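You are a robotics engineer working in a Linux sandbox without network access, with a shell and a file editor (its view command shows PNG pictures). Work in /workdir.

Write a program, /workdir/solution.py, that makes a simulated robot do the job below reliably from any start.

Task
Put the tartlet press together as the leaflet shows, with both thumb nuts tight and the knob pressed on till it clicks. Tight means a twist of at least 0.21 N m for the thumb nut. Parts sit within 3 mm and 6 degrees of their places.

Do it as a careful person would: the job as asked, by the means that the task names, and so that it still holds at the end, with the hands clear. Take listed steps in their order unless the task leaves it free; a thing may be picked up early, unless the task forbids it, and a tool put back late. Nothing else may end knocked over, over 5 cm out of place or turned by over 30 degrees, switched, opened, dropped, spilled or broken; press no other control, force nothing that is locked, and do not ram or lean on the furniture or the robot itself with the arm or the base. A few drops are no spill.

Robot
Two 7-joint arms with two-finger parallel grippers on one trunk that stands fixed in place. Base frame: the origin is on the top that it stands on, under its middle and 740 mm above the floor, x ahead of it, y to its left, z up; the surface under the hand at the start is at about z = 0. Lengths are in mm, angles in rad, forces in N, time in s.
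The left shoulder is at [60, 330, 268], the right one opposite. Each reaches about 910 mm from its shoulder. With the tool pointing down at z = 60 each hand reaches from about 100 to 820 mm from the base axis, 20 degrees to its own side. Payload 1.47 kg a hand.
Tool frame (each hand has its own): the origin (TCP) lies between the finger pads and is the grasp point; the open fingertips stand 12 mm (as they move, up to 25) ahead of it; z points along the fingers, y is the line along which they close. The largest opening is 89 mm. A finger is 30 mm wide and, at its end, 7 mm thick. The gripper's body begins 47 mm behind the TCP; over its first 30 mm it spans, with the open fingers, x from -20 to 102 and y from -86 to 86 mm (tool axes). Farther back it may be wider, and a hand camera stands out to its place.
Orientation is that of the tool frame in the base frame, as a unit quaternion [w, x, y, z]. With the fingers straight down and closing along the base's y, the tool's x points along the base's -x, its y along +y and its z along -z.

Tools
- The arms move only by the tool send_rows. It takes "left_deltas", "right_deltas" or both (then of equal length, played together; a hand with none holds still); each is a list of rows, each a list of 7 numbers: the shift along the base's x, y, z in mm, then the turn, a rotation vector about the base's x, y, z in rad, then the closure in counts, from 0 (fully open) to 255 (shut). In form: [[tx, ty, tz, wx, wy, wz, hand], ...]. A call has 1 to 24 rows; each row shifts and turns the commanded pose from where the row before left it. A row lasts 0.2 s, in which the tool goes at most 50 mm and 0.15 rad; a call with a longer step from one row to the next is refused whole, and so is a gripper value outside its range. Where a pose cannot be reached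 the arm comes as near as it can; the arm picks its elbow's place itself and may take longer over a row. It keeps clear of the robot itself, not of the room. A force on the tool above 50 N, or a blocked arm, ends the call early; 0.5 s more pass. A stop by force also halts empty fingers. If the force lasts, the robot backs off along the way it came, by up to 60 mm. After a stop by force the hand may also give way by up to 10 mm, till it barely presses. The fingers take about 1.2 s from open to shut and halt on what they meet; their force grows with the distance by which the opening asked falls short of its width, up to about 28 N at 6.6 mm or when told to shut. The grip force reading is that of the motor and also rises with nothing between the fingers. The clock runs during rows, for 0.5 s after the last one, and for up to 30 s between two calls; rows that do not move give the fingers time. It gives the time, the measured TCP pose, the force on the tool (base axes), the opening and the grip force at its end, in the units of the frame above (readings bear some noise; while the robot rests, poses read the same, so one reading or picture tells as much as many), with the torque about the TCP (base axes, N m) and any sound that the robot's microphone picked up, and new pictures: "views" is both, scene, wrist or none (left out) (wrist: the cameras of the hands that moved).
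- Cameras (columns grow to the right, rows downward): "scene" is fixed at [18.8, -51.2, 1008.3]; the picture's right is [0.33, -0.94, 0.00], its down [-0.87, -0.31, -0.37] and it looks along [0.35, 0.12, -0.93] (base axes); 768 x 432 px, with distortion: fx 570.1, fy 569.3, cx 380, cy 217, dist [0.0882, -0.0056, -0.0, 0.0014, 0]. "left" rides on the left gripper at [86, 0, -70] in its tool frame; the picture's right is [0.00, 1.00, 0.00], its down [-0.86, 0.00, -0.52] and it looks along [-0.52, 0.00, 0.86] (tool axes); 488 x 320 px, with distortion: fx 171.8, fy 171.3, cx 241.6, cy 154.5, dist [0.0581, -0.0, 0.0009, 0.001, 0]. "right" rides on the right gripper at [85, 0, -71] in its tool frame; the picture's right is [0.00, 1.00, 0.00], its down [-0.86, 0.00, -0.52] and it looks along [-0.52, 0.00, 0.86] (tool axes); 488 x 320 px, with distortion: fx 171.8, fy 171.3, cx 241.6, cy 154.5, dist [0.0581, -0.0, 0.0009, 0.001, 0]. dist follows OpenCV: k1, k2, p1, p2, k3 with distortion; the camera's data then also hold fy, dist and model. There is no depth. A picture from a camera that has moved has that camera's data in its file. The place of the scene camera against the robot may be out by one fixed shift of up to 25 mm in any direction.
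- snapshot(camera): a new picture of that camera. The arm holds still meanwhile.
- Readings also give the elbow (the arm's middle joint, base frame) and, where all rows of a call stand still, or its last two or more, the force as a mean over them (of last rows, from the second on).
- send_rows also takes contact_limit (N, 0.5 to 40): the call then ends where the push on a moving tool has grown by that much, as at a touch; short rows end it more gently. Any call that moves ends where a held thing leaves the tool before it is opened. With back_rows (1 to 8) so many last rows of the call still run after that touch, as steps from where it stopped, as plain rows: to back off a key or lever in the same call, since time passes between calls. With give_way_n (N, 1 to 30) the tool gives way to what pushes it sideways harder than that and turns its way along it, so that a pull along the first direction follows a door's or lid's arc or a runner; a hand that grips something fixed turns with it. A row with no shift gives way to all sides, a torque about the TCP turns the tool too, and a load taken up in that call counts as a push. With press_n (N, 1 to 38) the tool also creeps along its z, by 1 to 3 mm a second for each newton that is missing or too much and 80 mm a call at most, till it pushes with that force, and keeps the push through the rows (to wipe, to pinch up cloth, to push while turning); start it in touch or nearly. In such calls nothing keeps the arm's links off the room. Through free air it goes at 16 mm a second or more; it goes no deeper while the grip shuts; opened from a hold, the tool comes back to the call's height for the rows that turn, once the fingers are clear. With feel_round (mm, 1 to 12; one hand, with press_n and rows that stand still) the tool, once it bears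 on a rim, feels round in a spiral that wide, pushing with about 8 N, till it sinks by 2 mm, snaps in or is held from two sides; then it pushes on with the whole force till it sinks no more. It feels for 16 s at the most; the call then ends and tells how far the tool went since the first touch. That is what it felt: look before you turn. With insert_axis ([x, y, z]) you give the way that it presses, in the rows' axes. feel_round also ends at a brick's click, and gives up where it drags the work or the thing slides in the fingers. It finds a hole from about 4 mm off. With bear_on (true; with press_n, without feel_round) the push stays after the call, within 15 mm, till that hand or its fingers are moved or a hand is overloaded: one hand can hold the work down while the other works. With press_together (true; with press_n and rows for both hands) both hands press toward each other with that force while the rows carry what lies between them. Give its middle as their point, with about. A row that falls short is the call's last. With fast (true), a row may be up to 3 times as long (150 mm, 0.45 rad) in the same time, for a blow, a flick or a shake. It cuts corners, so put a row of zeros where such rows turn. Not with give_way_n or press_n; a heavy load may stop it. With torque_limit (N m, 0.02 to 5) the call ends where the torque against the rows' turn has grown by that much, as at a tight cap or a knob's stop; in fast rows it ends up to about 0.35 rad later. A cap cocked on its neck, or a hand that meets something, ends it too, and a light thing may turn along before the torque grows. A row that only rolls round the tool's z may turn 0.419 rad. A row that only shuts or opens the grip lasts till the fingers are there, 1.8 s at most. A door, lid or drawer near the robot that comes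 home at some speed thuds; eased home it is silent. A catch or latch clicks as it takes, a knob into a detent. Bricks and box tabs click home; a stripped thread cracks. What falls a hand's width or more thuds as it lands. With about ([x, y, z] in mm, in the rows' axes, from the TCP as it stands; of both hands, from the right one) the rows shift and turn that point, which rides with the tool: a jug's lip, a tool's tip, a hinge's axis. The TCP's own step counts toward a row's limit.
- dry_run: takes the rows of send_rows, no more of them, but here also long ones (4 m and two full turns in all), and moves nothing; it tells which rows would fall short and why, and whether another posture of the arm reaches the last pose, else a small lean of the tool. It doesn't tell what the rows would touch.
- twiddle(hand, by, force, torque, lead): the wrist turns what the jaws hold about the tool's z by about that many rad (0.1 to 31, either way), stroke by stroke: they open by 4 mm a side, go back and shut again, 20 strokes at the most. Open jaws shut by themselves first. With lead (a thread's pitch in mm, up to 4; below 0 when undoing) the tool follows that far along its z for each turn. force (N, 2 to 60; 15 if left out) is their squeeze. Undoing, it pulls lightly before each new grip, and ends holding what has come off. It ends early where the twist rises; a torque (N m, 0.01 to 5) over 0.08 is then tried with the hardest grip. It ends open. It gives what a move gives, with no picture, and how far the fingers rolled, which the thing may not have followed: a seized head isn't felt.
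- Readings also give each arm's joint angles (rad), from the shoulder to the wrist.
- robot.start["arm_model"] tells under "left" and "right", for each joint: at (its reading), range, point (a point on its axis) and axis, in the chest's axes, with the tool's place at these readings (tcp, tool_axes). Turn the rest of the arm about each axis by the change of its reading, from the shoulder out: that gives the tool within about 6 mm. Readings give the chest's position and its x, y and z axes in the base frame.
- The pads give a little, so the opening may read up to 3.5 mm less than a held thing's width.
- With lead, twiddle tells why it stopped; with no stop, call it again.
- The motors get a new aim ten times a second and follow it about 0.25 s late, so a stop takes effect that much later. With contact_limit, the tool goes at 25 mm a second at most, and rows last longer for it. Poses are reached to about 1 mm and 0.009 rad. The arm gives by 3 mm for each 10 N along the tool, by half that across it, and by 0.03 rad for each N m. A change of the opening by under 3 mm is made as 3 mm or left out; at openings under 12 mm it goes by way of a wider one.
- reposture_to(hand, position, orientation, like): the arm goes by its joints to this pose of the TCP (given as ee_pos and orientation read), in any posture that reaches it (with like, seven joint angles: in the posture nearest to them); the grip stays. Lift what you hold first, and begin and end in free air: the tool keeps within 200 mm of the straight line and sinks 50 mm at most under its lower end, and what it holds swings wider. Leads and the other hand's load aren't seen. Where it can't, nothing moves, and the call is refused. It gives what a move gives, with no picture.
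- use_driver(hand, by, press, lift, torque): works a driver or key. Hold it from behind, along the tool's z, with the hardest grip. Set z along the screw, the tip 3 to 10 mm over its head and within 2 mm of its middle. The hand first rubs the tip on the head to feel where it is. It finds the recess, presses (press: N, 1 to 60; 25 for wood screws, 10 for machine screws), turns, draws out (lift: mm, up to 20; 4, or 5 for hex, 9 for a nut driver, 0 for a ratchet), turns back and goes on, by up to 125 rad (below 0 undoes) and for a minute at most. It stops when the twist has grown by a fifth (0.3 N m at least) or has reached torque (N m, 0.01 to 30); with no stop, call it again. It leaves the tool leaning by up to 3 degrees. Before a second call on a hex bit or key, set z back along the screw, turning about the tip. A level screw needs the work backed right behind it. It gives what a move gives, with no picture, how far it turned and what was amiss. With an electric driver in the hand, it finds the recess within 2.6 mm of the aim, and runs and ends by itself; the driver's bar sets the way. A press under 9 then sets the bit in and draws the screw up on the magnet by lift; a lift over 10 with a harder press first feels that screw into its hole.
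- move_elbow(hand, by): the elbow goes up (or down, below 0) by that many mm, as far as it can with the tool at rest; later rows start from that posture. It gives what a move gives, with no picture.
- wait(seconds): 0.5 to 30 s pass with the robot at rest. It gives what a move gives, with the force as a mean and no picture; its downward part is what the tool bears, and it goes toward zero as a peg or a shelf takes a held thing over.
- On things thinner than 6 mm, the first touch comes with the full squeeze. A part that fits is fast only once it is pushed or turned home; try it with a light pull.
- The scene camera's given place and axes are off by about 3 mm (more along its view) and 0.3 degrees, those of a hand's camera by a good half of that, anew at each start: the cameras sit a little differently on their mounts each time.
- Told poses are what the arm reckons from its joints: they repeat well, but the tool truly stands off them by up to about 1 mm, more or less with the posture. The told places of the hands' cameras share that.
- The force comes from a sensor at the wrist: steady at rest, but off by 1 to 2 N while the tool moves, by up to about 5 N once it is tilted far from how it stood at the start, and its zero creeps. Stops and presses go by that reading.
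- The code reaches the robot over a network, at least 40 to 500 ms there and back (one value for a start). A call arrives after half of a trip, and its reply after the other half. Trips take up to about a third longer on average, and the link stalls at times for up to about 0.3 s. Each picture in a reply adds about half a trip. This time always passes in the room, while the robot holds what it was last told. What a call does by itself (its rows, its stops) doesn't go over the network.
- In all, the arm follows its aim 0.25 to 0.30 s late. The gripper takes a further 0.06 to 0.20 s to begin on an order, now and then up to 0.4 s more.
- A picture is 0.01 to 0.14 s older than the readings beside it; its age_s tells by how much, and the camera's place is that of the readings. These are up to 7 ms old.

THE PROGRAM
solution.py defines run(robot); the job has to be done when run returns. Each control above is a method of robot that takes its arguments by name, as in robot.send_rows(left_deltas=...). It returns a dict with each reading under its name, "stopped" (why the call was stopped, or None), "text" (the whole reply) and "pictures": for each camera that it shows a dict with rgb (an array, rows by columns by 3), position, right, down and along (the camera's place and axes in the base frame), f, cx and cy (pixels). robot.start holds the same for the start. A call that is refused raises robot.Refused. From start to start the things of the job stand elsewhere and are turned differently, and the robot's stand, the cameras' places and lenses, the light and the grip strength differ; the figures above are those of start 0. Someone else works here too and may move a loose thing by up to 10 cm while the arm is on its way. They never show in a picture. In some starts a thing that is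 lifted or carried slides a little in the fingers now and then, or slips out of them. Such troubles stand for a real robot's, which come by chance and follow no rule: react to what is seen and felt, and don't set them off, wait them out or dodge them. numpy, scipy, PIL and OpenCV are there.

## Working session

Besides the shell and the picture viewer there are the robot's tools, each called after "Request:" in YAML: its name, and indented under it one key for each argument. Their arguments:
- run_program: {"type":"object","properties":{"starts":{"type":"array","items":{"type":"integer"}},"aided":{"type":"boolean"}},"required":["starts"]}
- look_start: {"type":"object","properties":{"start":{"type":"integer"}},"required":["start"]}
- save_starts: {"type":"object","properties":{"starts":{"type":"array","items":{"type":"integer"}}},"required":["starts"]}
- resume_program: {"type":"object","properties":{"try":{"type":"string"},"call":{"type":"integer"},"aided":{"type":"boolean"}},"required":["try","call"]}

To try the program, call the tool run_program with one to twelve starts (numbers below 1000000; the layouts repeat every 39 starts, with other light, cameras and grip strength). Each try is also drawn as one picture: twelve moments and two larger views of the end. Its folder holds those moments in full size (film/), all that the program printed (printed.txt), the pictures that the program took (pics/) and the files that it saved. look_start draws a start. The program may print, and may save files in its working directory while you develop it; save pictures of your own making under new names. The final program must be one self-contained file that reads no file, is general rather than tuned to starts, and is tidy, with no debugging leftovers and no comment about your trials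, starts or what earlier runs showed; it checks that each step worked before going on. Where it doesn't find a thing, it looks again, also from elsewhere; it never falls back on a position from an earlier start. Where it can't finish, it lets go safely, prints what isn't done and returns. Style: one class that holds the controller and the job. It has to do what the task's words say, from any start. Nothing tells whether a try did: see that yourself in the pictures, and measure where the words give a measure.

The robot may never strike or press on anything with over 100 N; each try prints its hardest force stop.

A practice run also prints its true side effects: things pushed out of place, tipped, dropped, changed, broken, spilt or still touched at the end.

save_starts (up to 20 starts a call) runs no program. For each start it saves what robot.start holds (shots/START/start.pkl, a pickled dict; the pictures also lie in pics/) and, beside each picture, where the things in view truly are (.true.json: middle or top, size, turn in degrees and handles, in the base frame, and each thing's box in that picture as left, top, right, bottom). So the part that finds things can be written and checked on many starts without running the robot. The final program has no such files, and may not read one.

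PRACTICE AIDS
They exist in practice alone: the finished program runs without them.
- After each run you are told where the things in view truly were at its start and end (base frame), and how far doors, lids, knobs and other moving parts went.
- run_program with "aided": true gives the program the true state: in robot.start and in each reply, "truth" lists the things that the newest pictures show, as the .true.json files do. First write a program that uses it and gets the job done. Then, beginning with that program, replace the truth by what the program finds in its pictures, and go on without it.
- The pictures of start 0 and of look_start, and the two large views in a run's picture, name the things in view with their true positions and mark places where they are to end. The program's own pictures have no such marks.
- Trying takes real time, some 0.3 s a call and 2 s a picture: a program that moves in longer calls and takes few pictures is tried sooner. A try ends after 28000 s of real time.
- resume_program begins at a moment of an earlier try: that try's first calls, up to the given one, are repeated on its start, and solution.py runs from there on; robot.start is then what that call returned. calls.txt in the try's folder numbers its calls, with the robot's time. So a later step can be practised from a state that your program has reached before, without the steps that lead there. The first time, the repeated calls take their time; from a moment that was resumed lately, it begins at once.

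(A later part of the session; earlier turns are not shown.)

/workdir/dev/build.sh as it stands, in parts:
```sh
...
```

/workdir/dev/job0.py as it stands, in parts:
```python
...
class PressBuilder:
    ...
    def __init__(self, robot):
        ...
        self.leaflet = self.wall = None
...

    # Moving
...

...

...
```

```bash
cd /workdir; python - <<'EOF'
s=open('dev/job0.py').read()
def rep(a,b,cnt=1):
    global s
    assert s.count(a)>=1,a
    s=s.replace(a,b) if cnt==0 else s.replace(a,b,cnt)
def between(a,b,new):
    global s
    i=s.index(a);j=s.index(b,i) if b else len(s)
    s=s[:i]+new+s[j:]
between("    def rise(self","    def set_down(self","")
between("    def back_off(self","    def grip(self",'''    def rise(self, height):
        """Lifts the TCP straight up to a height, gently at first."""
        distance = height - self.pose()[0][2]
        if distance > 1:
            steps = np.diff(np.minimum([0, 4, 12, 30, *range(60, int(distance) + 41, 40)], distance))
            rows = [[0, 0, float(step), 0, 0, 0, self.closure[self.hand]] for step in steps if step > 0]
            self.command(self.robot.send_rows, **{f'{self.hand}_deltas': rows})

''')
rep("least + 40, UP)","least + 40)")
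rep("plan.p - height * plan.R[:, 2] - planned.p","plan.p + height * UP - planned.p")
between("        for height in (plan.rise, 50):","        self.settle(*grasp())",'''        for height in (plan.rise, 45, 0):
            if height:
                self.move(*grasp(height))
            else:
                self.settle(*grasp(45))
                if self.move(*grasp(), step=5, contact_limit=4):
                    raise RuntimeError('the fingers met something on their way down')
            if not self.see_again(name) or norm(self.things[name].p - planned.p) > 20:
                self.rise(plan.p[2] + plan.rise)
                return False
''')
rep("self.back_off(plan.rise)","self.rise(plan.p[2] + plan.rise)",0)
rep("        self.clicked = False\n","        self.clicked = False\n        self.fast = set()  # the nuts that are tight and the knob once it has clicked\n")
between("        if self.held.kind == 'nut':\n            self.screw_down","    def foot_height",'''        if self.held.kind != 'nut':
            self.let_go()
        self.fasten(name)
        self.rise(plan.p[2] + plan.rise)

    def fasten(self, name):
        if name == 'knob':
            self.press_knob()
        elif kind_of(name) == 'nut':
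            self.screw_down(name)

    def fasten_again(self, name):
        """Goes back to a nut or to the knob, which is on the press but not yet fast."""
        fits = self.ways_to_fit(name)[1]
        plan = self.go_to_start_of(fits.get(self.hand) or fits[OTHER[self.hand]])
        planned = self.things['base']
        self.grip(FITS[kind_of(name)].width + 11)
        if not plan or not self.see_press() or norm(self.things['base'].p - planned.p) > 15:
            raise RuntimeError('the press was not reached')
        p = plan.p + self.on_press(name).p - self.on_press(name, base=planned).p
        self.settle(p + 45 * UP, plan.R)
        if name != 'knob':
            if self.move(p + 3 * UP, step=5, contact_limit=4):
                raise RuntimeError('the fingers met something on their way down')
            self.grip(0)
        self.fasten(name)
        self.rise(plan.p[2] + plan.rise)

''')
rep("    def on_press(self, name, height=None):","    def on_press(self, name, height=None, base=None):")
rep("base, kind = self.things['base'], kind_of(name)","base, kind = base or self.things['base'], kind_of(name)")
between("    def screw_down(self",None,'''    def screw_down(self, name):
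        """Turns the nut that is in the fingers, stroke by stroke, till it stands a firm twist; ends with them open."""
        home, solids, opening = self.on_press(name).p, self.obstacles(self.hand, name), FITS['nut'].width + 10
        lean = np.arcsin(self.pose()[1][2, 0])
        lean *= abs(lean) > 0.15
        lowest = home[2] - self.nominal_hold('nut', lean).p @ pointing_down(0.0, lean)[2] + 3
        self.held, turned = None, 0

        def swing(way, **options):
            angle = max(free_turn(self.hand, self.reading('joint angles')[None], home, opening, solids, way)[0], 0.1)
            count = int(np.ceil(angle / (0.4 if norm(self.pose()[1][:2, 2]) < 0.02 else 0.145) - 1e-6))
            return angle, self.rows(count, turn=way * UP * angle / count, **options)

        try:
            while turned < 90:
                angle, tight = swing(-1, torque_limit=NUT_TWIST, press_n=3, insert_axis=[0, 0, -1])
                if tight and self.rows(5, turn=-UP * 0.02, torque_limit=NUT_TWIST):
                    return self.fast.add(name)
                turned += max(angle, 0.7)
                self.grip(opening)
                swing(1)
                p, R = self.pose()
                self.move(np.r_[home[:2], max(p[2], lowest)], pointing_down(np.arctan2(R[0, 1], -R[1, 1]), lean))
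                self.grip(0)
            raise RuntimeError('the nut does not get tight')
        finally:
            self.grip(opening)

    def press_knob(self):
        """Pushes on the knob with the shut fingers, harder and harder till it clicks."""
        top = self.on_press('knob', FITS['knob'].home + 35 + fingertip(0)).p
        self.rise(top[2] + 18)
        self.grip(0)
        self.move(top + UP * 12)
        self.move(top - UP * 4, step=2, contact_limit=4)
        for force in (12, 18, 24, 30, 36):
            self.rows(4, press_n=force)
            if self.clicked:
                return self.fast.add('knob')
        raise RuntimeError('the knob does not click')

    def do_step(self, name):
        for _ in range(6):
            try:
                if name not in self.fitted:
                    if not self.held:
                        self.fetch(name)
                    self.fit(name)
                elif kind_of(name) in ('nut', 'knob') and name not in self.fast:
                    self.fasten_again(name)
                if name in self.fitted and self.see_fitted(name):
                    return
            except RuntimeError as trouble:
                print(f'{name}: {trouble}')
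                self.get_clear()
        raise RuntimeError(f'the {name} could not be fitted')

    def get_clear(self):
        self.rise(min(self.pose()[0][2] + 130, 240))

    def run(self):
        self.survey()
        for name in STEPS:
            self.do_step(name)
''')
open('dev/job0.py','w').write(s)

s=open('dev/plan.py').read()
rep('"""Postures from which the hand can go along its own axis to one of the poses (p, R), over `least` to `most` mm."""','"""Postures from which the hand can go straight down to one of the poses (p, R), over `least` to `most` mm."""')
rep("line = p[:, None] - np.linspace(0, least, 12)[:, None] * R[:, None, :, 2]","line = p[:, None] + np.linspace(0, least, 12)[:, None] * UP")
rep("aim = p[pose[going]] - height * R[pose[going], :, 2]","aim = p[pose[going]] + height * UP")
open('dev/plan.py','w').write(s)

s=open('dev/stub.py').read()
between("    def go_to_start_of","    def snap",'''    def go_to_start_of(s,plans):
        p=super().go_to_start_of(plans)
        if not p: s.note('NO WAY',len(plans));return p
        s.note('plan',p.hand,p.p.round(),'yaw',round(np.arctan2(p.R[1,0],p.R[0,0]),2),'lean',round(np.arcsin(p.R[2,0]),2),'q',p.q.round(2),'rise',round(p.rise),'cost',round(p.cost,1));return p
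''')
rep("def snap(s,tag):\n        r=s.robot.snapshot(camera=s.hand)\n        s.log.append(dict(tag=tag,cam=s.hand,pic=r['pictures'][s.hand]","def snap(s,tag,cam=None):\n        cam=cam or s.hand;r=s.robot.snapshot(camera=cam)\n        s.log.append(dict(tag=tag,cam=cam,pic=r['pictures'][cam]")
rep("fitted=dict(s.fitted)","fitted=list(s.fitted)")
between("        ceiling=","    def add(",'''        s.park('left');s.park('right');s.snap('parked','scene')
        for h,spots in(('right',[((300,-350),0.),((200,-100),-1.6),((-50,-550),-2.4)]),('left',[((300,350),0.),((200,100),1.6),((-50,550),2.4)])):
            s.hand=h
            for xy,yaw in spots:
                plans=approaches(h,np.tile([*xy,380.],(3,1)),pointing_down(yaw+np.array([0,.5,-.5]),.4),88,s.obstacles(h,other_parked=True),10,10)
                if plans and s.go_to_start_of(plans): s.add(s.snap('survey'))
        s.note('things',sorted(s.things))
''')
rep("            s.go_to_start_of(plans);s.grip(88)","            if not s.go_to_start_of(plans): continue\n            s.grip(88);s.snap('search scene','scene')")
rep("th=s.snap('press '+s.held.kind);s.update_held(th)","th=s.snap('press '+(s.held.kind if s.held else ''));s.held and s.update_held(th)")
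between("    def screw_down","def run(robot)",'''    def screw_down(s,name):
        super().screw_down(name)
        if name!='nut 1': return
        def yaw(): return [round(float(np.degrees(np.arctan2(t.R[1,0],t.R[0,0])))) for t in s.snap('nut test') if t.kind=='nut' and t.p[2]>100]
        s.grip(0);s.note('undo test',yaw())
        for lim in(.15,.25,.35,.5):
            s.rows(12,turn=UP*.004,torque_limit=lim);s.note('undo',lim,yaw())
        s.rows(20,turn=-UP*.02,torque_limit=.3);s.note('redo',yaw());s.grip(39)
''')
open('dev/stub.py','w').write(s)
s=open('dev/mock.py').read()
rep("b.fitted[name]=b.place_along(name)","b.fitted.append(name)")
rep("a[0] in('REFUSED',","a[0] in('NO WAY','REFUSED',")
rep("def snapshot(s,camera)","heard=None\n    def snapshot(s,camera)")
rep("        return s.reply()\nfor n","        return dict(s.reply(),heard='snap' if k.get('press_n',0)>20 else None)\nfor n")
open('dev/mock.py','w').write(s)
EOF
sh dev/build.sh; cp solution.py tmp/solm.py; cd tmp; (MOD=solm python ../dev/mock.py 29 31 9 36 > m1.txt 2>&1 & MOD=solm python ../dev/mock.py 21 18 4 0 > m2.txt 2>&1; wait); cat m1.txt m2.txt
```

```text
==== layout 29
   plan right [ 300. -350.  380.] yaw 0.5 lean 0.4 q [ 0.01 -1.1  -0.18  2.48  0.07  1.41 -0.6 ] rise 10 cost -0.9
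   plan right [ 200. -100.  380.] yaw -1.1 lean 0.4 q [ 0.13 -0.76  0.73  2.06  0.09  1.79  1.8 ] rise 10 cost -1.1
   plan right [ -50. -550.  380.] yaw -2.9 lean 0.4 q [-0.66 -1.12 -0.38  2.33 -0.77  2.01  1.8 ] rise 10 cost -0.8
   plan left [300. 350. 380.] yaw -0.5 lean 0.4 q [-0.33 -1.06 -0.03  2.47  0.28  1.46 -0.84] rise 10 cost -0.9
   plan left [200. 100. 380.] yaw 1.1 lean 0.4 q [ 0.13 -0.76  0.73  2.06  0.09  1.79  1.8 ] rise 10 cost -1.1
   plan left [-50. 550. 380.] yaw 2.9 lean 0.4 q [-0.66 -1.12 -0.38  2.33 -0.77  2.01  1.8 ] rise 10 cost -0.8
   plan left [386.  93.  30.] yaw 1.31 lean -0.25 q [ 0.73  0.17 -0.14  2.52  0.63  0.45  1.32] rise 190 cost 3.1
   plan left [282. 335. 147.] yaw 1.05 lean -0.25 q [ 0.32 -0.77 -0.53  2.85 -0.17  1.14  1.08] rise 75 cost 3.3
   plan left [153. 167.  30.] yaw -1.05 lean -0.25 q [ 0.78 -0.34  0.33  3.01  0.18  0.71 -0.12] rise 190 cost 7.4
   plan left [161. 309. 147.] yaw 0.79 lean -0.25 q [ 1.17 -0.9  -0.82  2.83  2.74 -1.11 -1.56] rise 35 cost 5.6
   plan right [102.  45.  39.] yaw 0.79 lean -0.6 q [1.17 0.42 0.14 2.1  0.25 1.17 0.36] rise 190 cost -0.6
   plan right [315.   5.  39.] yaw 1.57 lean -0.6 q [ 1.12  0.53 -0.07  1.91 -0.26  1.25 -0.36] rise 150 cost -0.7
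   clock 908 calls 453 cpu 20
==== layout 31
   plan right [ 300. -350.  380.] yaw 0.0 lean 0.4 q [ 0.2  -1.17 -0.14  2.52 -0.18  1.39  0.12] rise 10 cost 0.5
   plan right [ 200. -100.  380.] yaw -1.1 lean 0.4 q [ 0.52 -0.58  0.53  2.06 -0.07  1.79  2.04] rise 10 cost -1.3
   plan right [ -50. -550.  380.] yaw -2.9 lean 0.4 q [-0.66 -1.12 -0.38  2.33 -0.77  2.01  1.8 ] rise 10 cost -0.8
   plan left [300. 350. 380.] yaw -0.5 lean 0.4 q [-0.7  -1.07  0.13  2.45  0.47  1.58 -1.08] rise 10 cost -0.9
   plan left [200. 100. 380.] yaw 1.6 lean 0.4 q [-0.26 -0.84  0.87  1.94  0.25  1.98  2.04] rise 10 cost -1.0
   plan left [-50. 550. 380.] yaw 2.9 lean 0.4 q [-0.66 -1.12 -0.38  2.33 -0.77  2.01  1.8 ] rise 10 cost -0.8
   plan left [158. -39.  27.] yaw -2.36 lean 0.0 q [ 0.54  0.18  0.73  2.57 -0.28  0.46 -0.84] rise 190 cost 7.1
   plan left [448. 182. 144.] yaw -2.09 lean -0.0 q [-0.46 -0.09  0.81  2.37  0.09  0.84 -1.8 ] rise 75 cost 7.0
   plan left [-37.  89.  27.] yaw 2.09 lean 0.0 q [-0.13  0.53  1.83  2.92 -0.99  0.62 -1.56] rise 190 cost 11.6
   plan left [554. 248. 144.] yaw -2.09 lean -0.0 q [-0.91  0.47  1.19  2.03 -0.52  1.   -1.56] rise 75 cost 7.2
   plan left [-142.  -81.   27.] yaw 1.83 lean 0.0 q [-0.4  -1.11  1.95  1.73 -2.   -1.16 -0.12] rise 110 cost 6.4
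   clock 573 calls 303 cpu 16
==== layout 9
   plan right [ 200. -100.  380.] yaw -1.1 lean 0.4 q [ 0.52 -0.58  0.53  2.06 -0.07  1.79  2.04] rise 10 cost -1.3
   plan right [ -50. -550.  380.] yaw -2.4 lean 0.4 q [-0.65 -1.31 -0.35  2.41 -0.8   1.94  1.32] rise 10 cost -0.3
   plan left [300. 350. 380.] yaw -0.5 lean 0.4 q [-0.33 -1.06 -0.03  2.47  0.28  1.46 -0.84] rise 10 cost -0.9
   plan left [200. 100. 380.] yaw 1.1 lean 0.4 q [ 0.13 -0.76  0.73  2.06  0.09  1.79  1.8 ] rise 10 cost -1.1
   plan left [-50. 550. 380.] yaw 2.9 lean 0.4 q [-0.66 -1.12 -0.38  2.33 -0.77  2.01  1.8 ] rise 10 cost -0.8
   plan right [ 62. 130.  30.] yaw 3.14 lean -0.25 q [ 0.86  0.48  0.81  2.21 -0.88  0.82 -0.84] rise 190 cost 1.2
   plan right [271. 176. 147.] yaw -2.62 lean -0.25 q [ 0.48  0.33  0.79  2.03 -0.58  0.76 -2.04] rise 75 cost 1.4
   plan left [ 186. -105.   30.] yaw 0.26 lean -0.25 q [ 1.29  0.32 -0.08  2.27  0.48  0.63  1.08] rise 190 cost 1.0
   plan left [367. 256. 147.] yaw 0.79 lean -0.25 q [ 0.99 -0.45 -0.86  2.57 -0.14  1.02  1.08] rise 75 cost 1.5
   plan right [-90.  79.  39.] yaw 1.57 lean -0.6 q [ 1.13  0.85  0.87  1.75 -0.38  1.41  0.6 ] rise 190 cost 0.1
   plan right [319.   4.  39.] yaw 0.79 lean -0.6 q [ 0.76  0.6   0.13  1.8  -0.01  1.35  0.12] rise 150 cost -0.7
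   clock 785 calls 351 cpu 20
==== layout 36
   plan right [ 300. -350.  380.] yaw 0.5 lean 0.4 q [-0.7  -1.07  0.13  2.45  0.47  1.58 -1.08] rise 10 cost -0.7
   plan right [ 200. -100.  380.] yaw -1.6 lean 0.4 q [-0.26 -0.84  0.87  1.94  0.25  1.98  2.04] rise 10 cost -1.0
   plan left [300. 350. 380.] yaw 0.5 lean 0.4 q [ 0.43 -1.11 -0.12  2.48 -0.41  1.5   0.84] rise 10 cost -0.8
   plan left [200. 100. 380.] yaw 1.1 lean 0.4 q [ 0.52 -0.58  0.53  2.06 -0.07  1.79  2.04] rise 10 cost -1.3
   plan left [-50. 550. 380.] yaw 2.9 lean 0.4 q [-0.66 -1.12 -0.38  2.33 -0.77  2.01  1.8 ] rise 10 cost -0.8
   plan right [123.  54.  27.] yaw -0.26 lean 0.0 q [ 0.91  0.17  0.47  2.54 -0.18  0.45  1.8 ] rise 190 cost 8.8
   plan right [ 373. -260.  144.] yaw -2.09 lean -0.0 q [-0.39 -0.48  0.62  2.67  0.35  0.9   2.04] rise 75 cost 7.3
   plan right [ 181. -400.   27.] yaw 0.0 lean 0.0 q [ 1.59  0.21 -2.31  2.91 -2.74 -0.4   2.04] rise 190 cost 8.8
   plan right [ 265. -322.  144.] yaw 1.05 lean 0.0 q [ 1.86  0.61 -2.19  2.63 -2.55 -0.99  1.32] rise 75 cost 7.8
   clock 602 calls 333 cpu 13
==== layout 21
   plan right [ 300. -350.  380.] yaw 0.5 lean 0.4 q [ 0.01 -1.1  -0.18  2.48  0.07  1.41 -0.6 ] rise 10 cost -0.9
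   plan right [ 200. -100.  380.] yaw -1.1 lean 0.4 q [ 0.13 -0.76  0.73  2.06  0.09  1.79  1.8 ] rise 10 cost -1.1
   plan right [ -50. -550.  380.] yaw -2.9 lean 0.4 q [-0.66 -1.12 -0.38  2.33 -0.77  2.01  1.8 ] rise 10 cost -0.8
   plan left [300. 350. 380.] yaw -0.5 lean 0.4 q [-0.33 -1.06 -0.03  2.47  0.28  1.46 -0.84] rise 10 cost -0.9
   plan left [200. 100. 380.] yaw 1.1 lean 0.4 q [ 0.13 -0.76  0.73  2.06  0.09  1.79  1.8 ] rise 10 cost -1.1
   plan left [-50. 550. 380.] yaw 2.9 lean 0.4 q [-0.66 -1.12 -0.38  2.33 -0.77  2.01  1.8 ] rise 10 cost -0.8
   plan right [279. 165.  30.] yaw -1.05 lean -0.25 q [1.08 0.47 0.04 2.08 0.41 0.49 1.8 ] rise 190 cost 4.2
   plan right [176. 286. 147.] yaw 0.26 lean -0.25 q [ 1.57  0.77 -0.42  1.21  0.5   1.39  0.84] rise 75 cost 4.1
   plan right [ 96. 113.  30.] yaw 0.26 lean -0.25 q [ 1.47  0.33 -0.06  2.23  0.38  0.71  0.84] rise 190 cost 2.3
   plan right [299. 275. 147.] yaw -2.36 lean -0.25 q [ 1.5   0.55 -0.34  1.63  0.1   0.76 -2.76] rise 75 cost 2.4
!!! joint limit [ 1.12  1.46  0.03 -0.12  0.17  1.96  0.92]
!!! joint limit [ 1.11  1.51  0.04 -0.21  0.18  1.97  1.06]
!!! joint limit [ 1.11  1.56  0.06 -0.29  0.18  1.97  1.2 ]
!!! joint limit [ 1.11  1.6   0.07 -0.36  0.18  1.97  1.34]
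!!! joint limit [ 1.12  1.64  0.08 -0.43  0.18  1.97  1.48]
!!! joint limit [ 1.12  1.68  0.09 -0.5   0.17  1.96  1.62]
!!! joint limit [ 1.13  1.71  0.1  -0.56  0.16  1.95  1.76]
!!! joint limit [ 1.14  1.74  0.11 -0.62  0.14  1.94  1.9 ]
!!! joint limit [ 1.15  1.77  0.12 -0.67  0.12  1.93  2.04]
!!! joint limit [ 1.16  1.8   0.12 -0.72  0.09  1.92  2.18]
!!! joint limit [ 1.18  1.82  0.13 -0.76  0.07  1.91  2.32]
!!! joint limit [ 1.19  1.84  0.13 -0.79  0.04  1.89  2.46]
!!! joint limit [ 1.21  1.86  0.13 -0.82  0.    1.88  2.6 ]
!!! joint limit [ 1.22  1.87  0.13 -0.84 -0.03  1.87  2.74]
!!! joint limit [ 1.24  1.88  0.13 -0.85 -0.07  1.87  2.88]
!!! joint limit [ 1.25  1.89  0.12 -0.86 -0.1   1.86  3.02]
!!! joint limit [ 1.25  1.89  0.12 -0.86 -0.1   1.86  3.02]
!!! joint limit [ 1.24  1.88  0.13 -0.86 -0.08  1.86  2.92]
!!! joint limit [ 1.24  1.88  0.13 -0.85 -0.08  1.86  2.92]
!!! joint limit [ 1.24  1.88  0.13 -0.85 -0.08  1.86  2.92]
!!! joint limit [ 1.25  1.88  0.12 -0.85 -0.1   1.86  3.02]
!!! joint limit [ 1.25  1.88  0.12 -0.85 -0.1   1.86  3.02]
!!! joint limit [ 1.24  1.88  0.13 -0.85 -0.08  1.86  2.92]
!!! joint limit [ 1.24  1.88  0.13 -0.85 -0.08  1.86  2.92]
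!!! joint limit [ 1.24  1.88  0.13 -0.85 -0.08  1.86  2.92]
!!! joint limit [ 1.25  1.88  0.12 -0.85 -0.1   1.86  3.02]
!!! joint limit [ 1.25  1.88  0.12 -0.85 -0.1   1.86  3.02]
!!! joint limit [ 1.24  1.88  0.13 -0.85 -0.08  1.86  2.92]
!!! joint limit [ 1.24  1.88  0.13 -0.85 -0.08  1.86  2.92]
!!! joint limit [ 1.24  1.88  0.13 -0.85 -0.08  1.86  2.92]
!!! joint limit [ 1.25  1.88  0.12 -0.85 -0.1   1.86  3.02]
!!! joint limit [ 1.25  1.88  0.12 -0.85 -0.1   1.86  3.02]
!!! joint limit [ 1.24  1.88  0.13 -0.85 -0.08  1.86  2.92]
!!! joint limit [ 1.24  1.88  0.13 -0.85 -0.08  1.86  2.92]
!!! joint limit [ 1.24  1.88  0.13 -0.85 -0.08  1.86  2.92]
!!! joint limit [ 1.25  1.88  0.12 -0.85 -0.1   1.86  3.02]
!!! joint limit [ 1.25  1.88  0.12 -0.85 -0.1   1.86  3.02]
!!! joint limit [ 1.24  1.88  0.13 -0.85 -0.08  1.86  2.92]
!!! joint limit [ 1.24  1.88  0.13 -0.85 -0.08  1.86  2.92]
!!! joint limit [ 1.24  1.88  0.13 -0.85 -0.08  1.86  2.92]
!!! joint limit [ 1.25  1.88  0.12 -0.85 -0.1   1.86  3.02]
!!! joint limit [ 1.25  1.88  0.12 -0.85 -0.1   1.86  3.02]
!!! joint limit [ 1.24  1.88  0.13 -0.85 -0.08  1.86  2.92]
!!! joint limit [ 1.24  1.88  0.13 -0.85 -0.08  1.86  2.92]
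!!! joint limit [ 1.24  1.88  0.13 -0.85 -0.08  1.86  2.92]
!!! joint limit [ 1.25  1.88  0.12 -0.85 -0.1   1.86  3.02]
!!! joint limit [ 1.25  1.88  0.12 -0.85 -0.1   1.86  3.02]
!!! joint limit [ 1.24  1.88  0.13 -0.85 -0.08  1.86  2.92]
!!! joint limit [ 1.24  1.88  0.13 -0.85 -0.08  1.86  2.92]
!!! joint limit [ 1.24  1.88  0.13 -0.85 -0.08  1.86  2.92]
!!! joint limit [ 1.25  1.88  0.12 -0.85 -0.1   1.86  3.02]
!!! joint limit [ 1.25  1.88  0.12 -0.85 -0.1   1.86  3.02]
!!! joint limit [ 1.24  1.88  0.13 -0.85 -0.08  1.86  2.92]
!!! joint limit [ 1.24  1.88  0.13 -0.85 -0.08  1.86  2.92]
!!! joint limit [ 1.24  1.88  0.13 -0.85 -0.08  1.86  2.92]
!!! joint limit [ 1.25  1.88  0.12 -0.85 -0.1   1.86  3.02]
!!! joint limit [ 1.25  1.88  0.12 -0.85 -0.1   1.86  3.02]
!!! joint limit [ 1.24  1.88  0.13 -0.85 -0.08  1.86  2.92]
!!! joint limit [ 1.24  1.88  0.13 -0.85 -0.08  1.86  2.92]
!!! joint limit [ 1.24  1.88  0.13 -0.85 -0.08  1.86  2.92]
!!! joint limit [ 1.25  1.88  0.12 -0.85 -0.1   1.86  3.02]
!!! joint limit [ 1.25  1.88  0.12 -0.85 -0.1   1.86  3.02]
!!! joint limit [ 1.24  1.88  0.13 -0.85 -0.08  1.86  2.92]
!!! joint limit [ 1.24  1.88  0.13 -0.85 -0.08  1.86  2.92]
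!!! joint limit [ 1.24  1.88  0.13 -0.85 -0.08  1.86  2.92]
!!! joint limit [ 1.25  1.88  0.12 -0.85 -0.1   1.86  3.02]
!!! joint limit [ 1.25  1.88  0.12 -0.85 -0.1   1.86  3.02]
!!! joint limit [ 1.24  1.88  0.13 -0.85 -0.08  1.86  2.92]
!!! joint limit [ 1.24  1.88  0.13 -0.85 -0.08  1.86  2.92]
!!! joint limit [ 1.24  1.88  0.13 -0.85 -0.08  1.86  2.92]
!!! joint limit [ 1.25  1.88  0.12 -0.85 -0.1   1.86  3.02]
!!! joint limit [ 1.25  1.88  0.12 -0.85 -0.1   1.86  3.02]
!!! joint limit [ 1.24  1.88  0.13 -0.85 -0.08  1.86  2.92]
!!! joint limit [ 1.24  1.88  0.13 -0.85 -0.08  1.86  2.92]
!!! joint limit [ 1.24  1.88  0.13 -0.85 -0.08  1.86  2.92]
!!! joint limit [ 1.25  1.88  0.12 -0.85 -0.1   1.86  3.02]
!!! joint limit [ 1.25  1.88  0.12 -0.85 -0.1   1.86  3.02]
!!! joint limit [ 1.24  1.88  0.13 -0.85 -0.08  1.86  2.92]
!!! joint limit [ 1.24  1.88  0.13 -0.85 -0.08  1.86  2.92]
!!! joint limit [ 1.24  1.88  0.13 -0.85 -0.08  1.86  2.92]
!!! joint limit [ 1.25  1.88  0.12 -0.85 -0.1   1.86  3.02]
!!! joint limit [ 1.25  1.88  0.12 -0.85 -0.1   1.86  3.02]
!!! joint limit [ 1.24  1.88  0.13 -0.85 -0.08  1.86  2.92]
!!! joint limit [ 1.24  1.88  0.13 -0.85 -0.08  1.86  2.92]
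!!! joint limit [ 1.24  1.88  0.13 -0.85 -0.08  1.86  2.92]
!!! joint limit [ 1.25  1.88  0.12 -0.85 -0.1   1.86  3.02]
!!! joint limit [ 1.25  1.88  0.12 -0.85 -0.1   1.86  3.02]
!!! joint limit [ 1.24  1.88  0.13 -0.85 -0.08  1.86  2.92]
!!! joint limit [ 1.24  1.88  0.13 -0.85 -0.08  1.86  2.92]
!!! joint limit [ 1.24  1.88  0.13 -0.85 -0.08  1.86  2.92]
!!! joint limit [ 1.25  1.88  0.12 -0.85 -0.1   1.86  3.02]
!!! joint limit [ 1.25  1.88  0.12 -0.85 -0.1   1.86  3.02]
!!! joint limit [ 1.24  1.88  0.13 -0.85 -0.08  1.86  2.92]
!!! joint limit [ 1.24  1.88  0.13 -0.85 -0.08  1.86  2.92]
!!! joint limit [ 1.24  1.88  0.13 -0.85 -0.08  1.86  2.92]
!!! joint limit [ 1.25  1.88  0.12 -0.85 -0.1   1.86  3.02]
!!! joint limit [ 1.25  1.88  0.12 -0.85 -0.1   1.86  3.02]
!!! joint limit [ 1.24  1.88  0.13 -0.85 -0.08  1.86  2.92]
!!! joint limit [ 1.24  1.88  0.13 -0.85 -0.08  1.86  2.92]
!!! joint limit [ 1.24  1.88  0.13 -0.85 -0.08  1.86  2.92]
!!! joint limit [ 1.25  1.88  0.12 -0.85 -0.1   1.86  3.02]
!!! joint limit [ 1.25  1.88  0.12 -0.85 -0.1   1.86  3.02]
!!! joint limit [ 1.24  1.88  0.13 -0.85 -0.08  1.86  2.92]
!!! joint limit [ 1.24  1.88  0.13 -0.85 -0.08  1.86  2.92]
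!!! joint limit [ 1.24  1.88  0.13 -0.85 -0.08  1.86  2.92]
!!! joint limit [ 1.25  1.88  0.12 -0.85 -0.1   1.86  3.02]
!!! joint limit [ 1.25  1.88  0.12 -0.85 -0.1   1.86  3.02]
!!! joint limit [ 1.24  1.88  0.13 -0.85 -0.08  1.86  2.92]
!!! joint limit [ 1.24  1.88  0.13 -0.85 -0.08  1.86  2.92]
!!! joint limit [ 1.24  1.88  0.13 -0.85 -0.08  1.86  2.92]
!!! joint limit [ 1.25  1.88  0.12 -0.85 -0.1   1.86  3.02]
!!! joint limit [ 1.25  1.88  0.12 -0.85 -0.1   1.86  3.02]
!!! joint limit [ 1.24  1.88  0.13 -0.85 -0.08  1.86  2.92]
!!! joint limit [ 1.24  1.88  0.12 -0.85 -0.08  1.86  2.92]
!!! joint limit [ 1.24  1.88  0.12 -0.85 -0.08  1.86  2.92]
!!! joint limit [ 1.25  1.88  0.12 -0.85 -0.1   1.86  3.02]
!!! joint limit [ 1.25  1.88  0.12 -0.85 -0.1   1.86  3.02]
!!! joint limit [ 1.24  1.88  0.12 -0.85 -0.08  1.86  2.92]
!!! joint limit [ 1.24  1.88  0.12 -0.85 -0.08  1.86  2.92]
!!! joint limit [ 1.24  1.88  0.12 -0.85 -0.08  1.86  2.92]
!!! joint limit [ 1.25  1.88  0.12 -0.85 -0.1   1.86  3.02]
!!! joint limit [ 1.25  1.88  0.12 -0.85 -0.1   1.86  3.02]
!!! joint limit [ 1.24  1.88  0.12 -0.85 -0.08  1.86  2.92]
!!! joint limit [ 1.24  1.88  0.12 -0.85 -0.08  1.86  2.92]
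!!! joint limit [ 1.24  1.88  0.12 -0.85 -0.08  1.86  2.92]
!!! joint limit [ 1.25  1.88  0.12 -0.85 -0.1   1.86  3.02]
!!! joint limit [ 1.25  1.88  0.12 -0.85 -0.1   1.86  3.02]
!!! joint limit [ 1.24  1.88  0.12 -0.85 -0.08  1.86  2.92]
!!! joint limit [ 1.24  1.88  0.12 -0.85 -0.08  1.86  2.92]
!!! joint limit [ 1.24  1.88  0.12 -0.85 -0.08  1.86  2.92]
!!! joint limit [ 1.25  1.88  0.12 -0.85 -0.1   1.86  3.02]
!!! joint limit [ 1.25  1.88  0.12 -0.85 -0.1   1.86  3.02]
!!! joint limit [ 1.24  1.88  0.12 -0.85 -0.08  1.86  2.92]
!!! joint limit [ 1.24  1.88  0.12 -0.85 -0.08  1.86  2.92]
!!! joint limit [ 1.24  1.88  0.12 -0.85 -0.08  1.86  2.92]
!!! joint limit [ 1.25  1.88  0.12 -0.85 -0.1   1.86  3.02]
!!! joint limit [ 1.25  1.88  0.12 -0.85 -0.1   1.86  3.02]
!!! joint limit [ 1.24  1.88  0.12 -0.85 -0.08  1.86  2.92]
!!! joint limit [ 1.24  1.88  0.12 -0.85 -0.08  1.86  2.92]
!!! joint limit [ 1.24  1.88  0.12 -0.85 -0.08  1.86  2.92]
!!! joint limit [ 1.25  1.88  0.12 -0.85 -0.1   1.86  3.02]
!!! joint limit [ 1.25  1.88  0.12 -0.85 -0.1   1.86  3.02]
!!! joint limit [ 1.24  1.88  0.12 -0.85 -0.08  1.86  2.92]
!!! joint limit [ 1.24  1.88  0.12 -0.85 -0.08  1.86  2.92]
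!!! joint limit [ 1.24  1.88  0.12 -0.85 -0.08  1.86  2.92]
!!! joint limit [ 1.25  1.88  0.12 -0.85 -0.1   1.86  3.02]
!!! joint limit [ 1.25  1.88  0.12 -0.85 -0.1   1.86  3.02]
< truncated lines 210-3468 >
...2.81]
!!! joint limit [ 1.17  1.87 -0.12 -0.84  0.04  1.87 -2.81]
!!! joint limit [ 1.16  1.88 -0.11 -0.85  0.06  1.86 -2.91]
!!! joint limit [ 1.16  1.88 -0.11 -0.85  0.06  1.86 -2.91]
!!! joint limit [ 1.16  1.88 -0.11 -0.85  0.06  1.86 -2.91]
!!! joint limit [ 1.17  1.87 -0.12 -0.84  0.04  1.87 -2.81]
!!! joint limit [ 1.17  1.87 -0.12 -0.84  0.04  1.87 -2.81]
!!! joint limit [ 1.16  1.88 -0.11 -0.85  0.06  1.86 -2.91]
!!! joint limit [ 1.16  1.88 -0.11 -0.85  0.06  1.86 -2.91]
!!! joint limit [ 1.16  1.88 -0.11 -0.85  0.06  1.86 -2.91]
!!! joint limit [ 1.17  1.87 -0.12 -0.84  0.04  1.87 -2.81]
!!! joint limit [ 1.17  1.87 -0.12 -0.84  0.04  1.87 -2.81]
!!! joint limit [ 1.16  1.88 -0.11 -0.85  0.06  1.86 -2.91]
!!! joint limit [ 1.16  1.88 -0.11 -0.85  0.06  1.86 -2.91]
!!! joint limit [ 1.16  1.88 -0.11 -0.85  0.06  1.86 -2.91]
!!! joint limit [ 1.17  1.87 -0.12 -0.84  0.04  1.87 -2.81]
!!! joint limit [ 1.17  1.87 -0.12 -0.84  0.04  1.87 -2.81]
!!! joint limit [ 1.16  1.88 -0.11 -0.85  0.06  1.86 -2.91]
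!!! joint limit [ 1.16  1.88 -0.11 -0.85  0.06  1.86 -2.91]
!!! joint limit [ 1.16  1.88 -0.11 -0.85  0.06  1.86 -2.91]
!!! joint limit [ 1.17  1.87 -0.12 -0.84  0.04  1.87 -2.81]
!!! joint limit [ 1.17  1.87 -0.12 -0.84  0.04  1.87 -2.81]
!!! joint limit [ 1.16  1.88 -0.11 -0.85  0.06  1.86 -2.91]
!!! joint limit [ 1.16  1.88 -0.11 -0.85  0.06  1.86 -2.91]
!!! joint limit [ 1.16  1.88 -0.11 -0.85  0.06  1.86 -2.91]
!!! joint limit [ 1.17  1.87 -0.12 -0.84  0.04  1.87 -2.81]
!!! joint limit [ 1.17  1.87 -0.12 -0.84  0.04  1.87 -2.81]
!!! joint limit [ 1.16  1.88 -0.11 -0.85  0.06  1.86 -2.91]
!!! joint limit [ 1.16  1.88 -0.11 -0.85  0.06  1.86 -2.91]
!!! joint limit [ 1.16  1.88 -0.11 -0.85  0.06  1.86 -2.91]
!!! joint limit [ 1.17  1.87 -0.12 -0.84  0.04  1.87 -2.81]
!!! joint limit [ 1.17  1.87 -0.12 -0.84  0.04  1.87 -2.81]
!!! joint limit [ 1.16  1.88 -0.11 -0.85  0.06  1.86 -2.91]
!!! joint limit [ 1.16  1.88 -0.11 -0.85  0.06  1.86 -2.91]
!!! joint limit [ 1.16  1.88 -0.11 -0.85  0.06  1.86 -2.91]
!!! joint limit [ 1.17  1.87 -0.12 -0.84  0.04  1.87 -2.81]
!!! joint limit [ 1.17  1.87 -0.12 -0.84  0.04  1.87 -2.81]
!!! joint limit [ 1.16  1.88 -0.11 -0.85  0.06  1.86 -2.91]
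!!! joint limit [ 1.16  1.88 -0.11 -0.85  0.06  1.86 -2.91]
!!! joint limit [ 1.16  1.88 -0.11 -0.85  0.06  1.86 -2.91]
!!! joint limit [ 1.17  1.87 -0.12 -0.84  0.04  1.87 -2.81]
!!! joint limit [ 1.17  1.87 -0.12 -0.84  0.04  1.87 -2.81]
!!! joint limit [ 1.16  1.88 -0.11 -0.85  0.06  1.86 -2.91]
!!! joint limit [ 1.16  1.88 -0.11 -0.85  0.06  1.86 -2.91]
!!! joint limit [ 1.16  1.88 -0.11 -0.85  0.06  1.86 -2.91]
!!! joint limit [ 1.17  1.87 -0.12 -0.84  0.04  1.87 -2.81]
!!! joint limit [ 1.17  1.87 -0.12 -0.84  0.04  1.87 -2.81]
!!! joint limit [ 1.16  1.88 -0.11 -0.85  0.06  1.86 -2.91]
!!! joint limit [ 1.16  1.88 -0.11 -0.85  0.06  1.86 -2.91]
!!! joint limit [ 1.16  1.88 -0.11 -0.85  0.06  1.86 -2.91]
!!! joint limit [ 1.17  1.87 -0.12 -0.84  0.04  1.87 -2.81]
!!! joint limit [ 1.17  1.87 -0.12 -0.84  0.04  1.87 -2.81]
!!! joint limit [ 1.16  1.88 -0.11 -0.85  0.06  1.86 -2.91]
!!! joint limit [ 1.16  1.88 -0.11 -0.85  0.06  1.86 -2.91]
!!! joint limit [ 1.16  1.88 -0.11 -0.85  0.06  1.86 -2.91]
!!! joint limit [ 1.17  1.87 -0.12 -0.84  0.04  1.87 -2.81]
!!! joint limit [ 1.17  1.87 -0.12 -0.84  0.04  1.87 -2.81]
!!! joint limit [ 1.16  1.88 -0.11 -0.85  0.06  1.86 -2.91]
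!!! joint limit [ 1.16  1.88 -0.11 -0.85  0.06  1.86 -2.91]
!!! joint limit [ 1.16  1.88 -0.11 -0.85  0.06  1.86 -2.91]
!!! joint limit [ 1.17  1.87 -0.12 -0.84  0.04  1.87 -2.81]
!!! joint limit [ 1.17  1.87 -0.12 -0.84  0.04  1.87 -2.81]
!!! joint limit [ 1.16  1.88 -0.11 -0.85  0.06  1.86 -2.91]
!!! joint limit [ 1.16  1.88 -0.11 -0.85  0.06  1.86 -2.91]
!!! joint limit [ 1.16  1.88 -0.11 -0.85  0.06  1.86 -2.91]
!!! joint limit [ 1.17  1.87 -0.12 -0.84  0.04  1.87 -2.81]
!!! joint limit [ 1.17  1.87 -0.12 -0.84  0.04  1.87 -2.81]
!!! joint limit [ 1.16  1.88 -0.11 -0.85  0.06  1.86 -2.91]
!!! joint limit [ 1.16  1.88 -0.11 -0.85  0.06  1.86 -2.91]
!!! joint limit [ 1.16  1.88 -0.11 -0.85  0.06  1.86 -2.91]
!!! joint limit [ 1.17  1.87 -0.12 -0.84  0.04  1.87 -2.81]
!!! joint limit [ 1.17  1.87 -0.12 -0.84  0.04  1.87 -2.81]
!!! joint limit [ 1.16  1.88 -0.11 -0.85  0.06  1.86 -2.91]
!!! joint limit [ 1.16  1.88 -0.11 -0.85  0.06  1.86 -2.91]
!!! joint limit [ 1.16  1.88 -0.11 -0.85  0.06  1.86 -2.91]
!!! joint limit [ 1.17  1.87 -0.12 -0.84  0.04  1.87 -2.81]
!!! joint limit [ 1.17  1.87 -0.12 -0.84  0.04  1.87 -2.81]
!!! joint limit [ 1.16  1.88 -0.11 -0.85  0.06  1.86 -2.91]
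!!! joint limit [ 1.16  1.88 -0.11 -0.85  0.06  1.86 -2.91]
!!! joint limit [ 1.16  1.88 -0.11 -0.85  0.06  1.86 -2.91]
!!! joint limit [ 1.17  1.87 -0.12 -0.84  0.04  1.87 -2.81]
!!! joint limit [ 1.17  1.87 -0.12 -0.84  0.04  1.87 -2.81]
!!! joint limit [ 1.16  1.88 -0.11 -0.85  0.06  1.86 -2.91]
!!! joint limit [ 1.16  1.88 -0.11 -0.85  0.06  1.86 -2.91]
!!! joint limit [ 1.16  1.88 -0.11 -0.85  0.06  1.86 -2.91]
!!! joint limit [ 1.17  1.87 -0.12 -0.84  0.04  1.87 -2.81]
!!! joint limit [ 1.17  1.87 -0.12 -0.84  0.04  1.87 -2.81]
!!! joint limit [ 1.16  1.88 -0.11 -0.85  0.06  1.86 -2.91]
!!! joint limit [ 1.16  1.88 -0.11 -0.85  0.06  1.86 -2.91]
!!! joint limit [ 1.16  1.88 -0.11 -0.85  0.06  1.86 -2.91]
!!! joint limit [ 1.17  1.87 -0.12 -0.84  0.04  1.87 -2.81]
!!! joint limit [ 1.17  1.87 -0.12 -0.84  0.04  1.87 -2.81]
!!! joint limit [ 1.16  1.88 -0.11 -0.85  0.06  1.86 -2.91]
!!! joint limit [ 1.16  1.88 -0.11 -0.85  0.06  1.86 -2.91]
!!! joint limit [ 1.16  1.88 -0.11 -0.85  0.06  1.86 -2.91]
!!! joint limit [ 1.17  1.87 -0.12 -0.84  0.04  1.87 -2.81]
!!! joint limit [ 1.17  1.87 -0.12 -0.84  0.04  1.87 -2.81]
!!! joint limit [ 1.16  1.88 -0.11 -0.85  0.06  1.86 -2.91]
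!!! joint limit [ 1.16  1.88 -0.11 -0.85  0.06  1.86 -2.91]
!!! joint limit [ 1.16  1.88 -0.11 -0.85  0.06  1.86 -2.91]
!!! joint limit [ 1.17  1.87 -0.12 -0.84  0.04  1.87 -2.81]
!!! joint limit [ 1.17  1.87 -0.12 -0.84  0.04  1.87 -2.81]
!!! joint limit [ 1.16  1.88 -0.11 -0.85  0.06  1.86 -2.91]
!!! joint limit [ 1.16  1.88 -0.11 -0.85  0.06  1.86 -2.91]
!!! joint limit [ 1.16  1.88 -0.11 -0.85  0.06  1.86 -2.91]
!!! joint limit [ 1.17  1.87 -0.12 -0.84  0.04  1.87 -2.81]
!!! joint limit [ 1.17  1.87 -0.12 -0.84  0.04  1.87 -2.81]
!!! joint limit [ 1.16  1.88 -0.11 -0.85  0.06  1.86 -2.91]
!!! joint limit [ 1.16  1.88 -0.11 -0.85  0.06  1.86 -2.91]
!!! joint limit [ 1.16  1.88 -0.11 -0.85  0.06  1.86 -2.91]
!!! joint limit [ 1.17  1.87 -0.12 -0.84  0.04  1.87 -2.81]
!!! joint limit [ 1.17  1.87 -0.12 -0.84  0.04  1.87 -2.81]
!!! joint limit [ 1.16  1.88 -0.11 -0.85  0.06  1.86 -2.91]
!!! joint limit [ 1.16  1.88 -0.11 -0.85  0.06  1.86 -2.91]
!!! joint limit [ 1.16  1.88 -0.11 -0.85  0.06  1.86 -2.91]
!!! joint limit [ 1.17  1.87 -0.12 -0.84  0.04  1.87 -2.81]
!!! joint limit [ 1.17  1.87 -0.12 -0.84  0.04  1.87 -2.81]
!!! joint limit [ 1.16  1.88 -0.11 -0.85  0.06  1.86 -2.91]
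!!! joint limit [ 1.16  1.88 -0.11 -0.85  0.06  1.86 -2.91]
!!! joint limit [ 1.16  1.88 -0.11 -0.85  0.06  1.86 -2.91]
!!! joint limit [ 1.17  1.87 -0.12 -0.84  0.04  1.87 -2.81]
!!! joint limit [ 1.17  1.87 -0.12 -0.84  0.04  1.87 -2.81]
!!! joint limit [ 1.16  1.88 -0.11 -0.85  0.06  1.86 -2.91]
!!! joint limit [ 1.16  1.88 -0.11 -0.85  0.06  1.86 -2.91]
!!! joint limit [ 1.16  1.88 -0.11 -0.85  0.06  1.86 -2.91]
!!! joint limit [ 1.17  1.87 -0.12 -0.84  0.04  1.87 -2.81]
!!! joint limit [ 1.17  1.87 -0.12 -0.84  0.04  1.87 -2.81]
!!! joint limit [ 1.16  1.88 -0.11 -0.85  0.06  1.86 -2.91]
!!! joint limit [ 1.16  1.88 -0.11 -0.85  0.06  1.86 -2.91]
!!! joint limit [ 1.16  1.88 -0.11 -0.85  0.06  1.86 -2.91]
!!! joint limit [ 1.17  1.87 -0.12 -0.84  0.04  1.87 -2.81]
!!! joint limit [ 1.17  1.87 -0.12 -0.84  0.04  1.87 -2.81]
!!! joint limit [ 1.16  1.88 -0.11 -0.85  0.06  1.86 -2.91]
!!! joint limit [ 1.16  1.88 -0.11 -0.85  0.06  1.86 -2.91]
!!! joint limit [ 1.16  1.88 -0.11 -0.85  0.06  1.86 -2.91]
!!! joint limit [ 1.17  1.87 -0.12 -0.84  0.04  1.87 -2.81]
!!! joint limit [ 1.17  1.87 -0.12 -0.84  0.04  1.87 -2.81]
!!! joint limit [ 1.16  1.88 -0.11 -0.85  0.06  1.86 -2.91]
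!!! joint limit [ 1.16  1.88 -0.11 -0.85  0.06  1.86 -2.91]
!!! joint limit [ 1.16  1.88 -0.11 -0.85  0.06  1.86 -2.91]
!!! joint limit [ 1.17  1.87 -0.12 -0.84  0.04  1.87 -2.81]
!!! joint limit [ 1.17  1.87 -0.12 -0.84  0.04  1.87 -2.81]
!!! joint limit [ 1.16  1.88 -0.11 -0.85  0.06  1.86 -2.91]
!!! joint limit [ 1.16  1.88 -0.11 -0.85  0.06  1.86 -2.91]
!!! joint limit [ 1.16  1.88 -0.11 -0.85  0.06  1.86 -2.91]
!!! joint limit [ 1.17  1.87 -0.12 -0.84  0.04  1.87 -2.81]
!!! joint limit [ 1.17  1.87 -0.12 -0.84  0.04  1.87 -2.81]
!!! joint limit [ 1.16  1.88 -0.11 -0.85  0.06  1.86 -2.91]
!!! joint limit [ 1.16  1.88 -0.11 -0.85  0.06  1.86 -2.91]
!!! joint limit [ 1.16  1.88 -0.11 -0.85  0.06  1.86 -2.91]
!!! joint limit [ 1.17  1.87 -0.12 -0.84  0.04  1.87 -2.81]
!!! joint limit [ 1.17  1.87 -0.12 -0.84  0.04  1.87 -2.81]
!!! joint limit [ 1.16  1.88 -0.11 -0.85  0.06  1.86 -2.91]
!!! joint limit [ 1.16  1.88 -0.11 -0.85  0.06  1.86 -2.91]
!!! joint limit [ 1.16  1.88 -0.11 -0.85  0.06  1.86 -2.91]
!!! joint limit [ 1.17  1.87 -0.12 -0.84  0.04  1.87 -2.81]
!!! joint limit [ 1.17  1.87 -0.12 -0.84  0.04  1.87 -2.81]
!!! joint limit [ 1.16  1.88 -0.11 -0.85  0.06  1.86 -2.91]
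!!! joint limit [ 1.16  1.88 -0.11 -0.85  0.06  1.86 -2.91]
!!! joint limit [ 1.16  1.88 -0.11 -0.85  0.06  1.86 -2.91]
!!! joint limit [ 1.17  1.87 -0.12 -0.84  0.04  1.87 -2.81]
!!! joint limit [ 1.17  1.87 -0.12 -0.84  0.04  1.87 -2.81]
!!! joint limit [ 1.16  1.88 -0.11 -0.85  0.06  1.86 -2.91]
!!! joint limit [ 1.16  1.88 -0.11 -0.85  0.06  1.86 -2.91]
!!! joint limit [ 1.16  1.88 -0.11 -0.85  0.06  1.86 -2.91]
!!! joint limit [ 1.17  1.87 -0.12 -0.84  0.04  1.87 -2.81]
!!! joint limit [ 1.17  1.87 -0.12 -0.84  0.04  1.87 -2.81]
!!! joint limit [ 1.16  1.88 -0.11 -0.85  0.06  1.86 -2.91]
!!! joint limit [ 1.16  1.88 -0.11 -0.85  0.06  1.86 -2.91]
!!! joint limit [ 1.16  1.88 -0.11 -0.85  0.06  1.86 -2.91]
!!! joint limit [ 1.17  1.87 -0.12 -0.84  0.04  1.87 -2.81]
!!! joint limit [ 1.17  1.87 -0.12 -0.84  0.04  1.87 -2.81]
!!! joint limit [ 1.16  1.88 -0.11 -0.85  0.06  1.86 -2.91]
!!! joint limit [ 1.16  1.88 -0.11 -0.85  0.06  1.86 -2.91]
!!! joint limit [ 1.16  1.88 -0.11 -0.85  0.06  1.86 -2.91]
!!! joint limit [ 1.17  1.87 -0.12 -0.84  0.04  1.87 -2.81]
!!! joint limit [ 1.17  1.87 -0.12 -0.84  0.04  1.87 -2.81]
!!! joint limit [ 1.16  1.88 -0.11 -0.85  0.06  1.86 -2.91]
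!!! joint limit [ 1.16  1.88 -0.11 -0.85  0.06  1.86 -2.91]
!!! joint limit [ 1.16  1.88 -0.11 -0.85  0.06  1.86 -2.91]
!!! joint limit [ 1.16  1.88 -0.11 -0.85  0.06  1.86 -2.91]
nut 2: the nut does not get tight
!!! joint limit [ 1.16  1.87 -0.11 -0.84  0.06  1.87 -2.91]
!!! joint limit [ 1.16  1.85 -0.11 -0.83  0.06  1.88 -2.92]
!!! joint limit [ 1.16  1.8  -0.11 -0.81  0.06  1.9  -2.92]
!!! joint limit [ 1.16  1.72 -0.11 -0.77  0.06  1.94 -2.92]
!!! joint limit [ 1.17  1.64 -0.11 -0.71  0.06  1.96 -2.92]
FAILED the nut 2 could not be fitted
   clock 3906 calls 3832 cpu 37
==== layout 18
   plan right [ 300. -350.  380.] yaw 0.5 lean 0.4 q [ 0.01 -1.1  -0.18  2.48  0.07  1.41 -0.6 ] rise 10 cost -0.9
   plan right [ 200. -100.  380.] yaw -1.1 lean 0.4 q [ 0.13 -0.76  0.73  2.06  0.09  1.79  1.8 ] rise 10 cost -1.1
   plan right [ -50. -550.  380.] yaw -2.9 lean 0.4 q [-0.66 -1.12 -0.38  2.33 -0.77  2.01  1.8 ] rise 10 cost -0.8
   plan left [300. 350. 380.] yaw -0.5 lean 0.4 q [-0.33 -1.06 -0.03  2.47  0.28  1.46 -0.84] rise 10 cost -0.9
   plan left [200. 100. 380.] yaw 1.1 lean 0.4 q [ 0.13 -0.76  0.73  2.06  0.09  1.79  1.8 ] rise 10 cost -1.1
   plan left [-50. 550. 380.] yaw 2.9 lean 0.4 q [-0.66 -1.12 -0.38  2.33 -0.77  2.01  1.8 ] rise 10 cost -0.8
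   plan right [394. 236.  27.] yaw 1.05 lean 0.0 q [ 0.86  0.9   0.26  1.32 -0.25  0.95  0.12] rise 190 cost 8.1
   plan right [146.  98. 144.] yaw 2.09 lean 0.0 q [-0.25 -0.37  1.56  2.27  0.47  0.93 -1.08] rise 75 cost 7.2
   plan right [366. 379.  30.] yaw -2.36 lean -0.25 q [ 1.01  1.32  0.54  0.66 -0.7   1.05 -2.52] rise 110 cost 6.1
   plan right [142. 222. 147.] yaw 0.79 lean -0.25 q [1.2  0.55 0.22 1.52 0.03 1.29 0.6 ] rise 35 cost 4.0
   clock 714 calls 358 cpu 17
==== layout 4
   plan right [ 300. -350.  380.] yaw -0.5 lean 0.4 q [ 0.43 -1.11 -0.12  2.48 -0.41  1.5   0.84] rise 10 cost -0.8
   plan right [ 200. -100.  380.] yaw -1.1 lean 0.4 q [ 0.52 -0.58  0.53  2.06 -0.07  1.79  2.04] rise 10 cost -1.3
   plan right [ -50. -550.  380.] yaw -2.9 lean 0.4 q [-0.66 -1.12 -0.38  2.33 -0.77  2.01  1.8 ] rise 10 cost -0.8
   plan left [300. 350. 380.] yaw -0.5 lean 0.4 q [-0.33 -1.06 -0.03  2.47  0.28  1.46 -0.84] rise 10 cost -0.9
   plan left [200. 100. 380.] yaw 1.1 lean 0.4 q [ 0.13 -0.76  0.73  2.06  0.09  1.79  1.8 ] rise 10 cost -1.1
   plan left [-50. 550. 380.] yaw 2.9 lean 0.4 q [-0.66 -1.12 -0.38  2.33 -0.77  2.01  1.8 ] rise 10 cost -0.8
   plan left [ 55. -78.  31.] yaw -1.05 lean -0.6 q [1.24 0.54 0.24 1.93 0.13 1.23 0.36] rise 190 cost -0.2
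   plan left [365.  89.  31.] yaw -0.26 lean -0.6 q [ 0.77  0.51 -0.22  1.98  0.28  1.26  0.12] rise 150 cost -0.5
   plan right [360.  90.  27.] yaw 1.83 lean 0.0 q [ 0.87  0.46  0.08  2.06 -0.06  0.62 -0.84] rise 190 cost 6.2
   plan right [190. 176. 144.] yaw 1.57 lean 0.0 q [ 0.83  0.3   0.52  1.95 -0.19  0.93 -0.12] rise 75 cost 7.1
   plan right [296.  16.  27.] yaw 1.31 lean 0.0 q [ 0.38  0.27  0.56  2.43 -0.3   0.5  -0.12] rise 190 cost 6.2
   plan right [130.  68. 144.] yaw 1.57 lean 0.0 q [ 0.32 -0.21  1.06  2.41  0.24  0.85 -0.36] rise 75 cost 7.1
   clock 620 calls 328 cpu 15
==== layout 0
   plan right [ 300. -350.  380.] yaw -0.5 lean 0.4 q [ 0.43 -1.11 -0.12  2.48 -0.41  1.5   0.84] rise 10 cost -0.8
   plan right [ 200. -100.  380.] yaw -1.1 lean 0.4 q [ 0.52 -0.58  0.53  2.06 -0.07  1.79  2.04] rise 10 cost -1.3
   plan right [ -50. -550.  380.] yaw -2.9 lean 0.4 q [-0.66 -1.12 -0.38  2.33 -0.77  2.01  1.8 ] rise 10 cost -0.8
   plan left [300. 350. 380.] yaw -0.5 lean 0.4 q [-0.33 -1.06 -0.03  2.47  0.28  1.46 -0.84] rise 10 cost -0.9
   plan left [200. 100. 380.] yaw 1.1 lean 0.4 q [ 0.13 -0.76  0.73  2.06  0.09  1.79  1.8 ] rise 10 cost -1.1
   plan left [-50. 550. 380.] yaw 2.9 lean 0.4 q [-0.66 -1.12 -0.38  2.33 -0.77  2.01  1.8 ] rise 10 cost -0.8
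   plan right [380. 208.  30.] yaw 3.14 lean -0.25 q [ 1.42  0.74 -0.39  1.68  0.05  0.65 -2.04] rise 190 cost 1.7
   plan right [266. 110. 147.] yaw 3.14 lean -0.25 q [ 2.    0.14 -0.8   2.2  -0.19  0.76 -1.8 ] rise 75 cost 1.1
   plan right [226. -77.  30.] yaw 2.36 lean -0.25 q [ 1.25 -0.04 -0.16  2.76 -0.48  0.55 -0.84] rise 190 cost 1.3
   plan right [389. 100. 147.] yaw 3.14 lean -0.25 q [ 1.32  0.25 -0.36  2.04 -0.18  0.74 -2.04] rise 75 cost 1.2
   clock 756 calls 334 cpu 16
```

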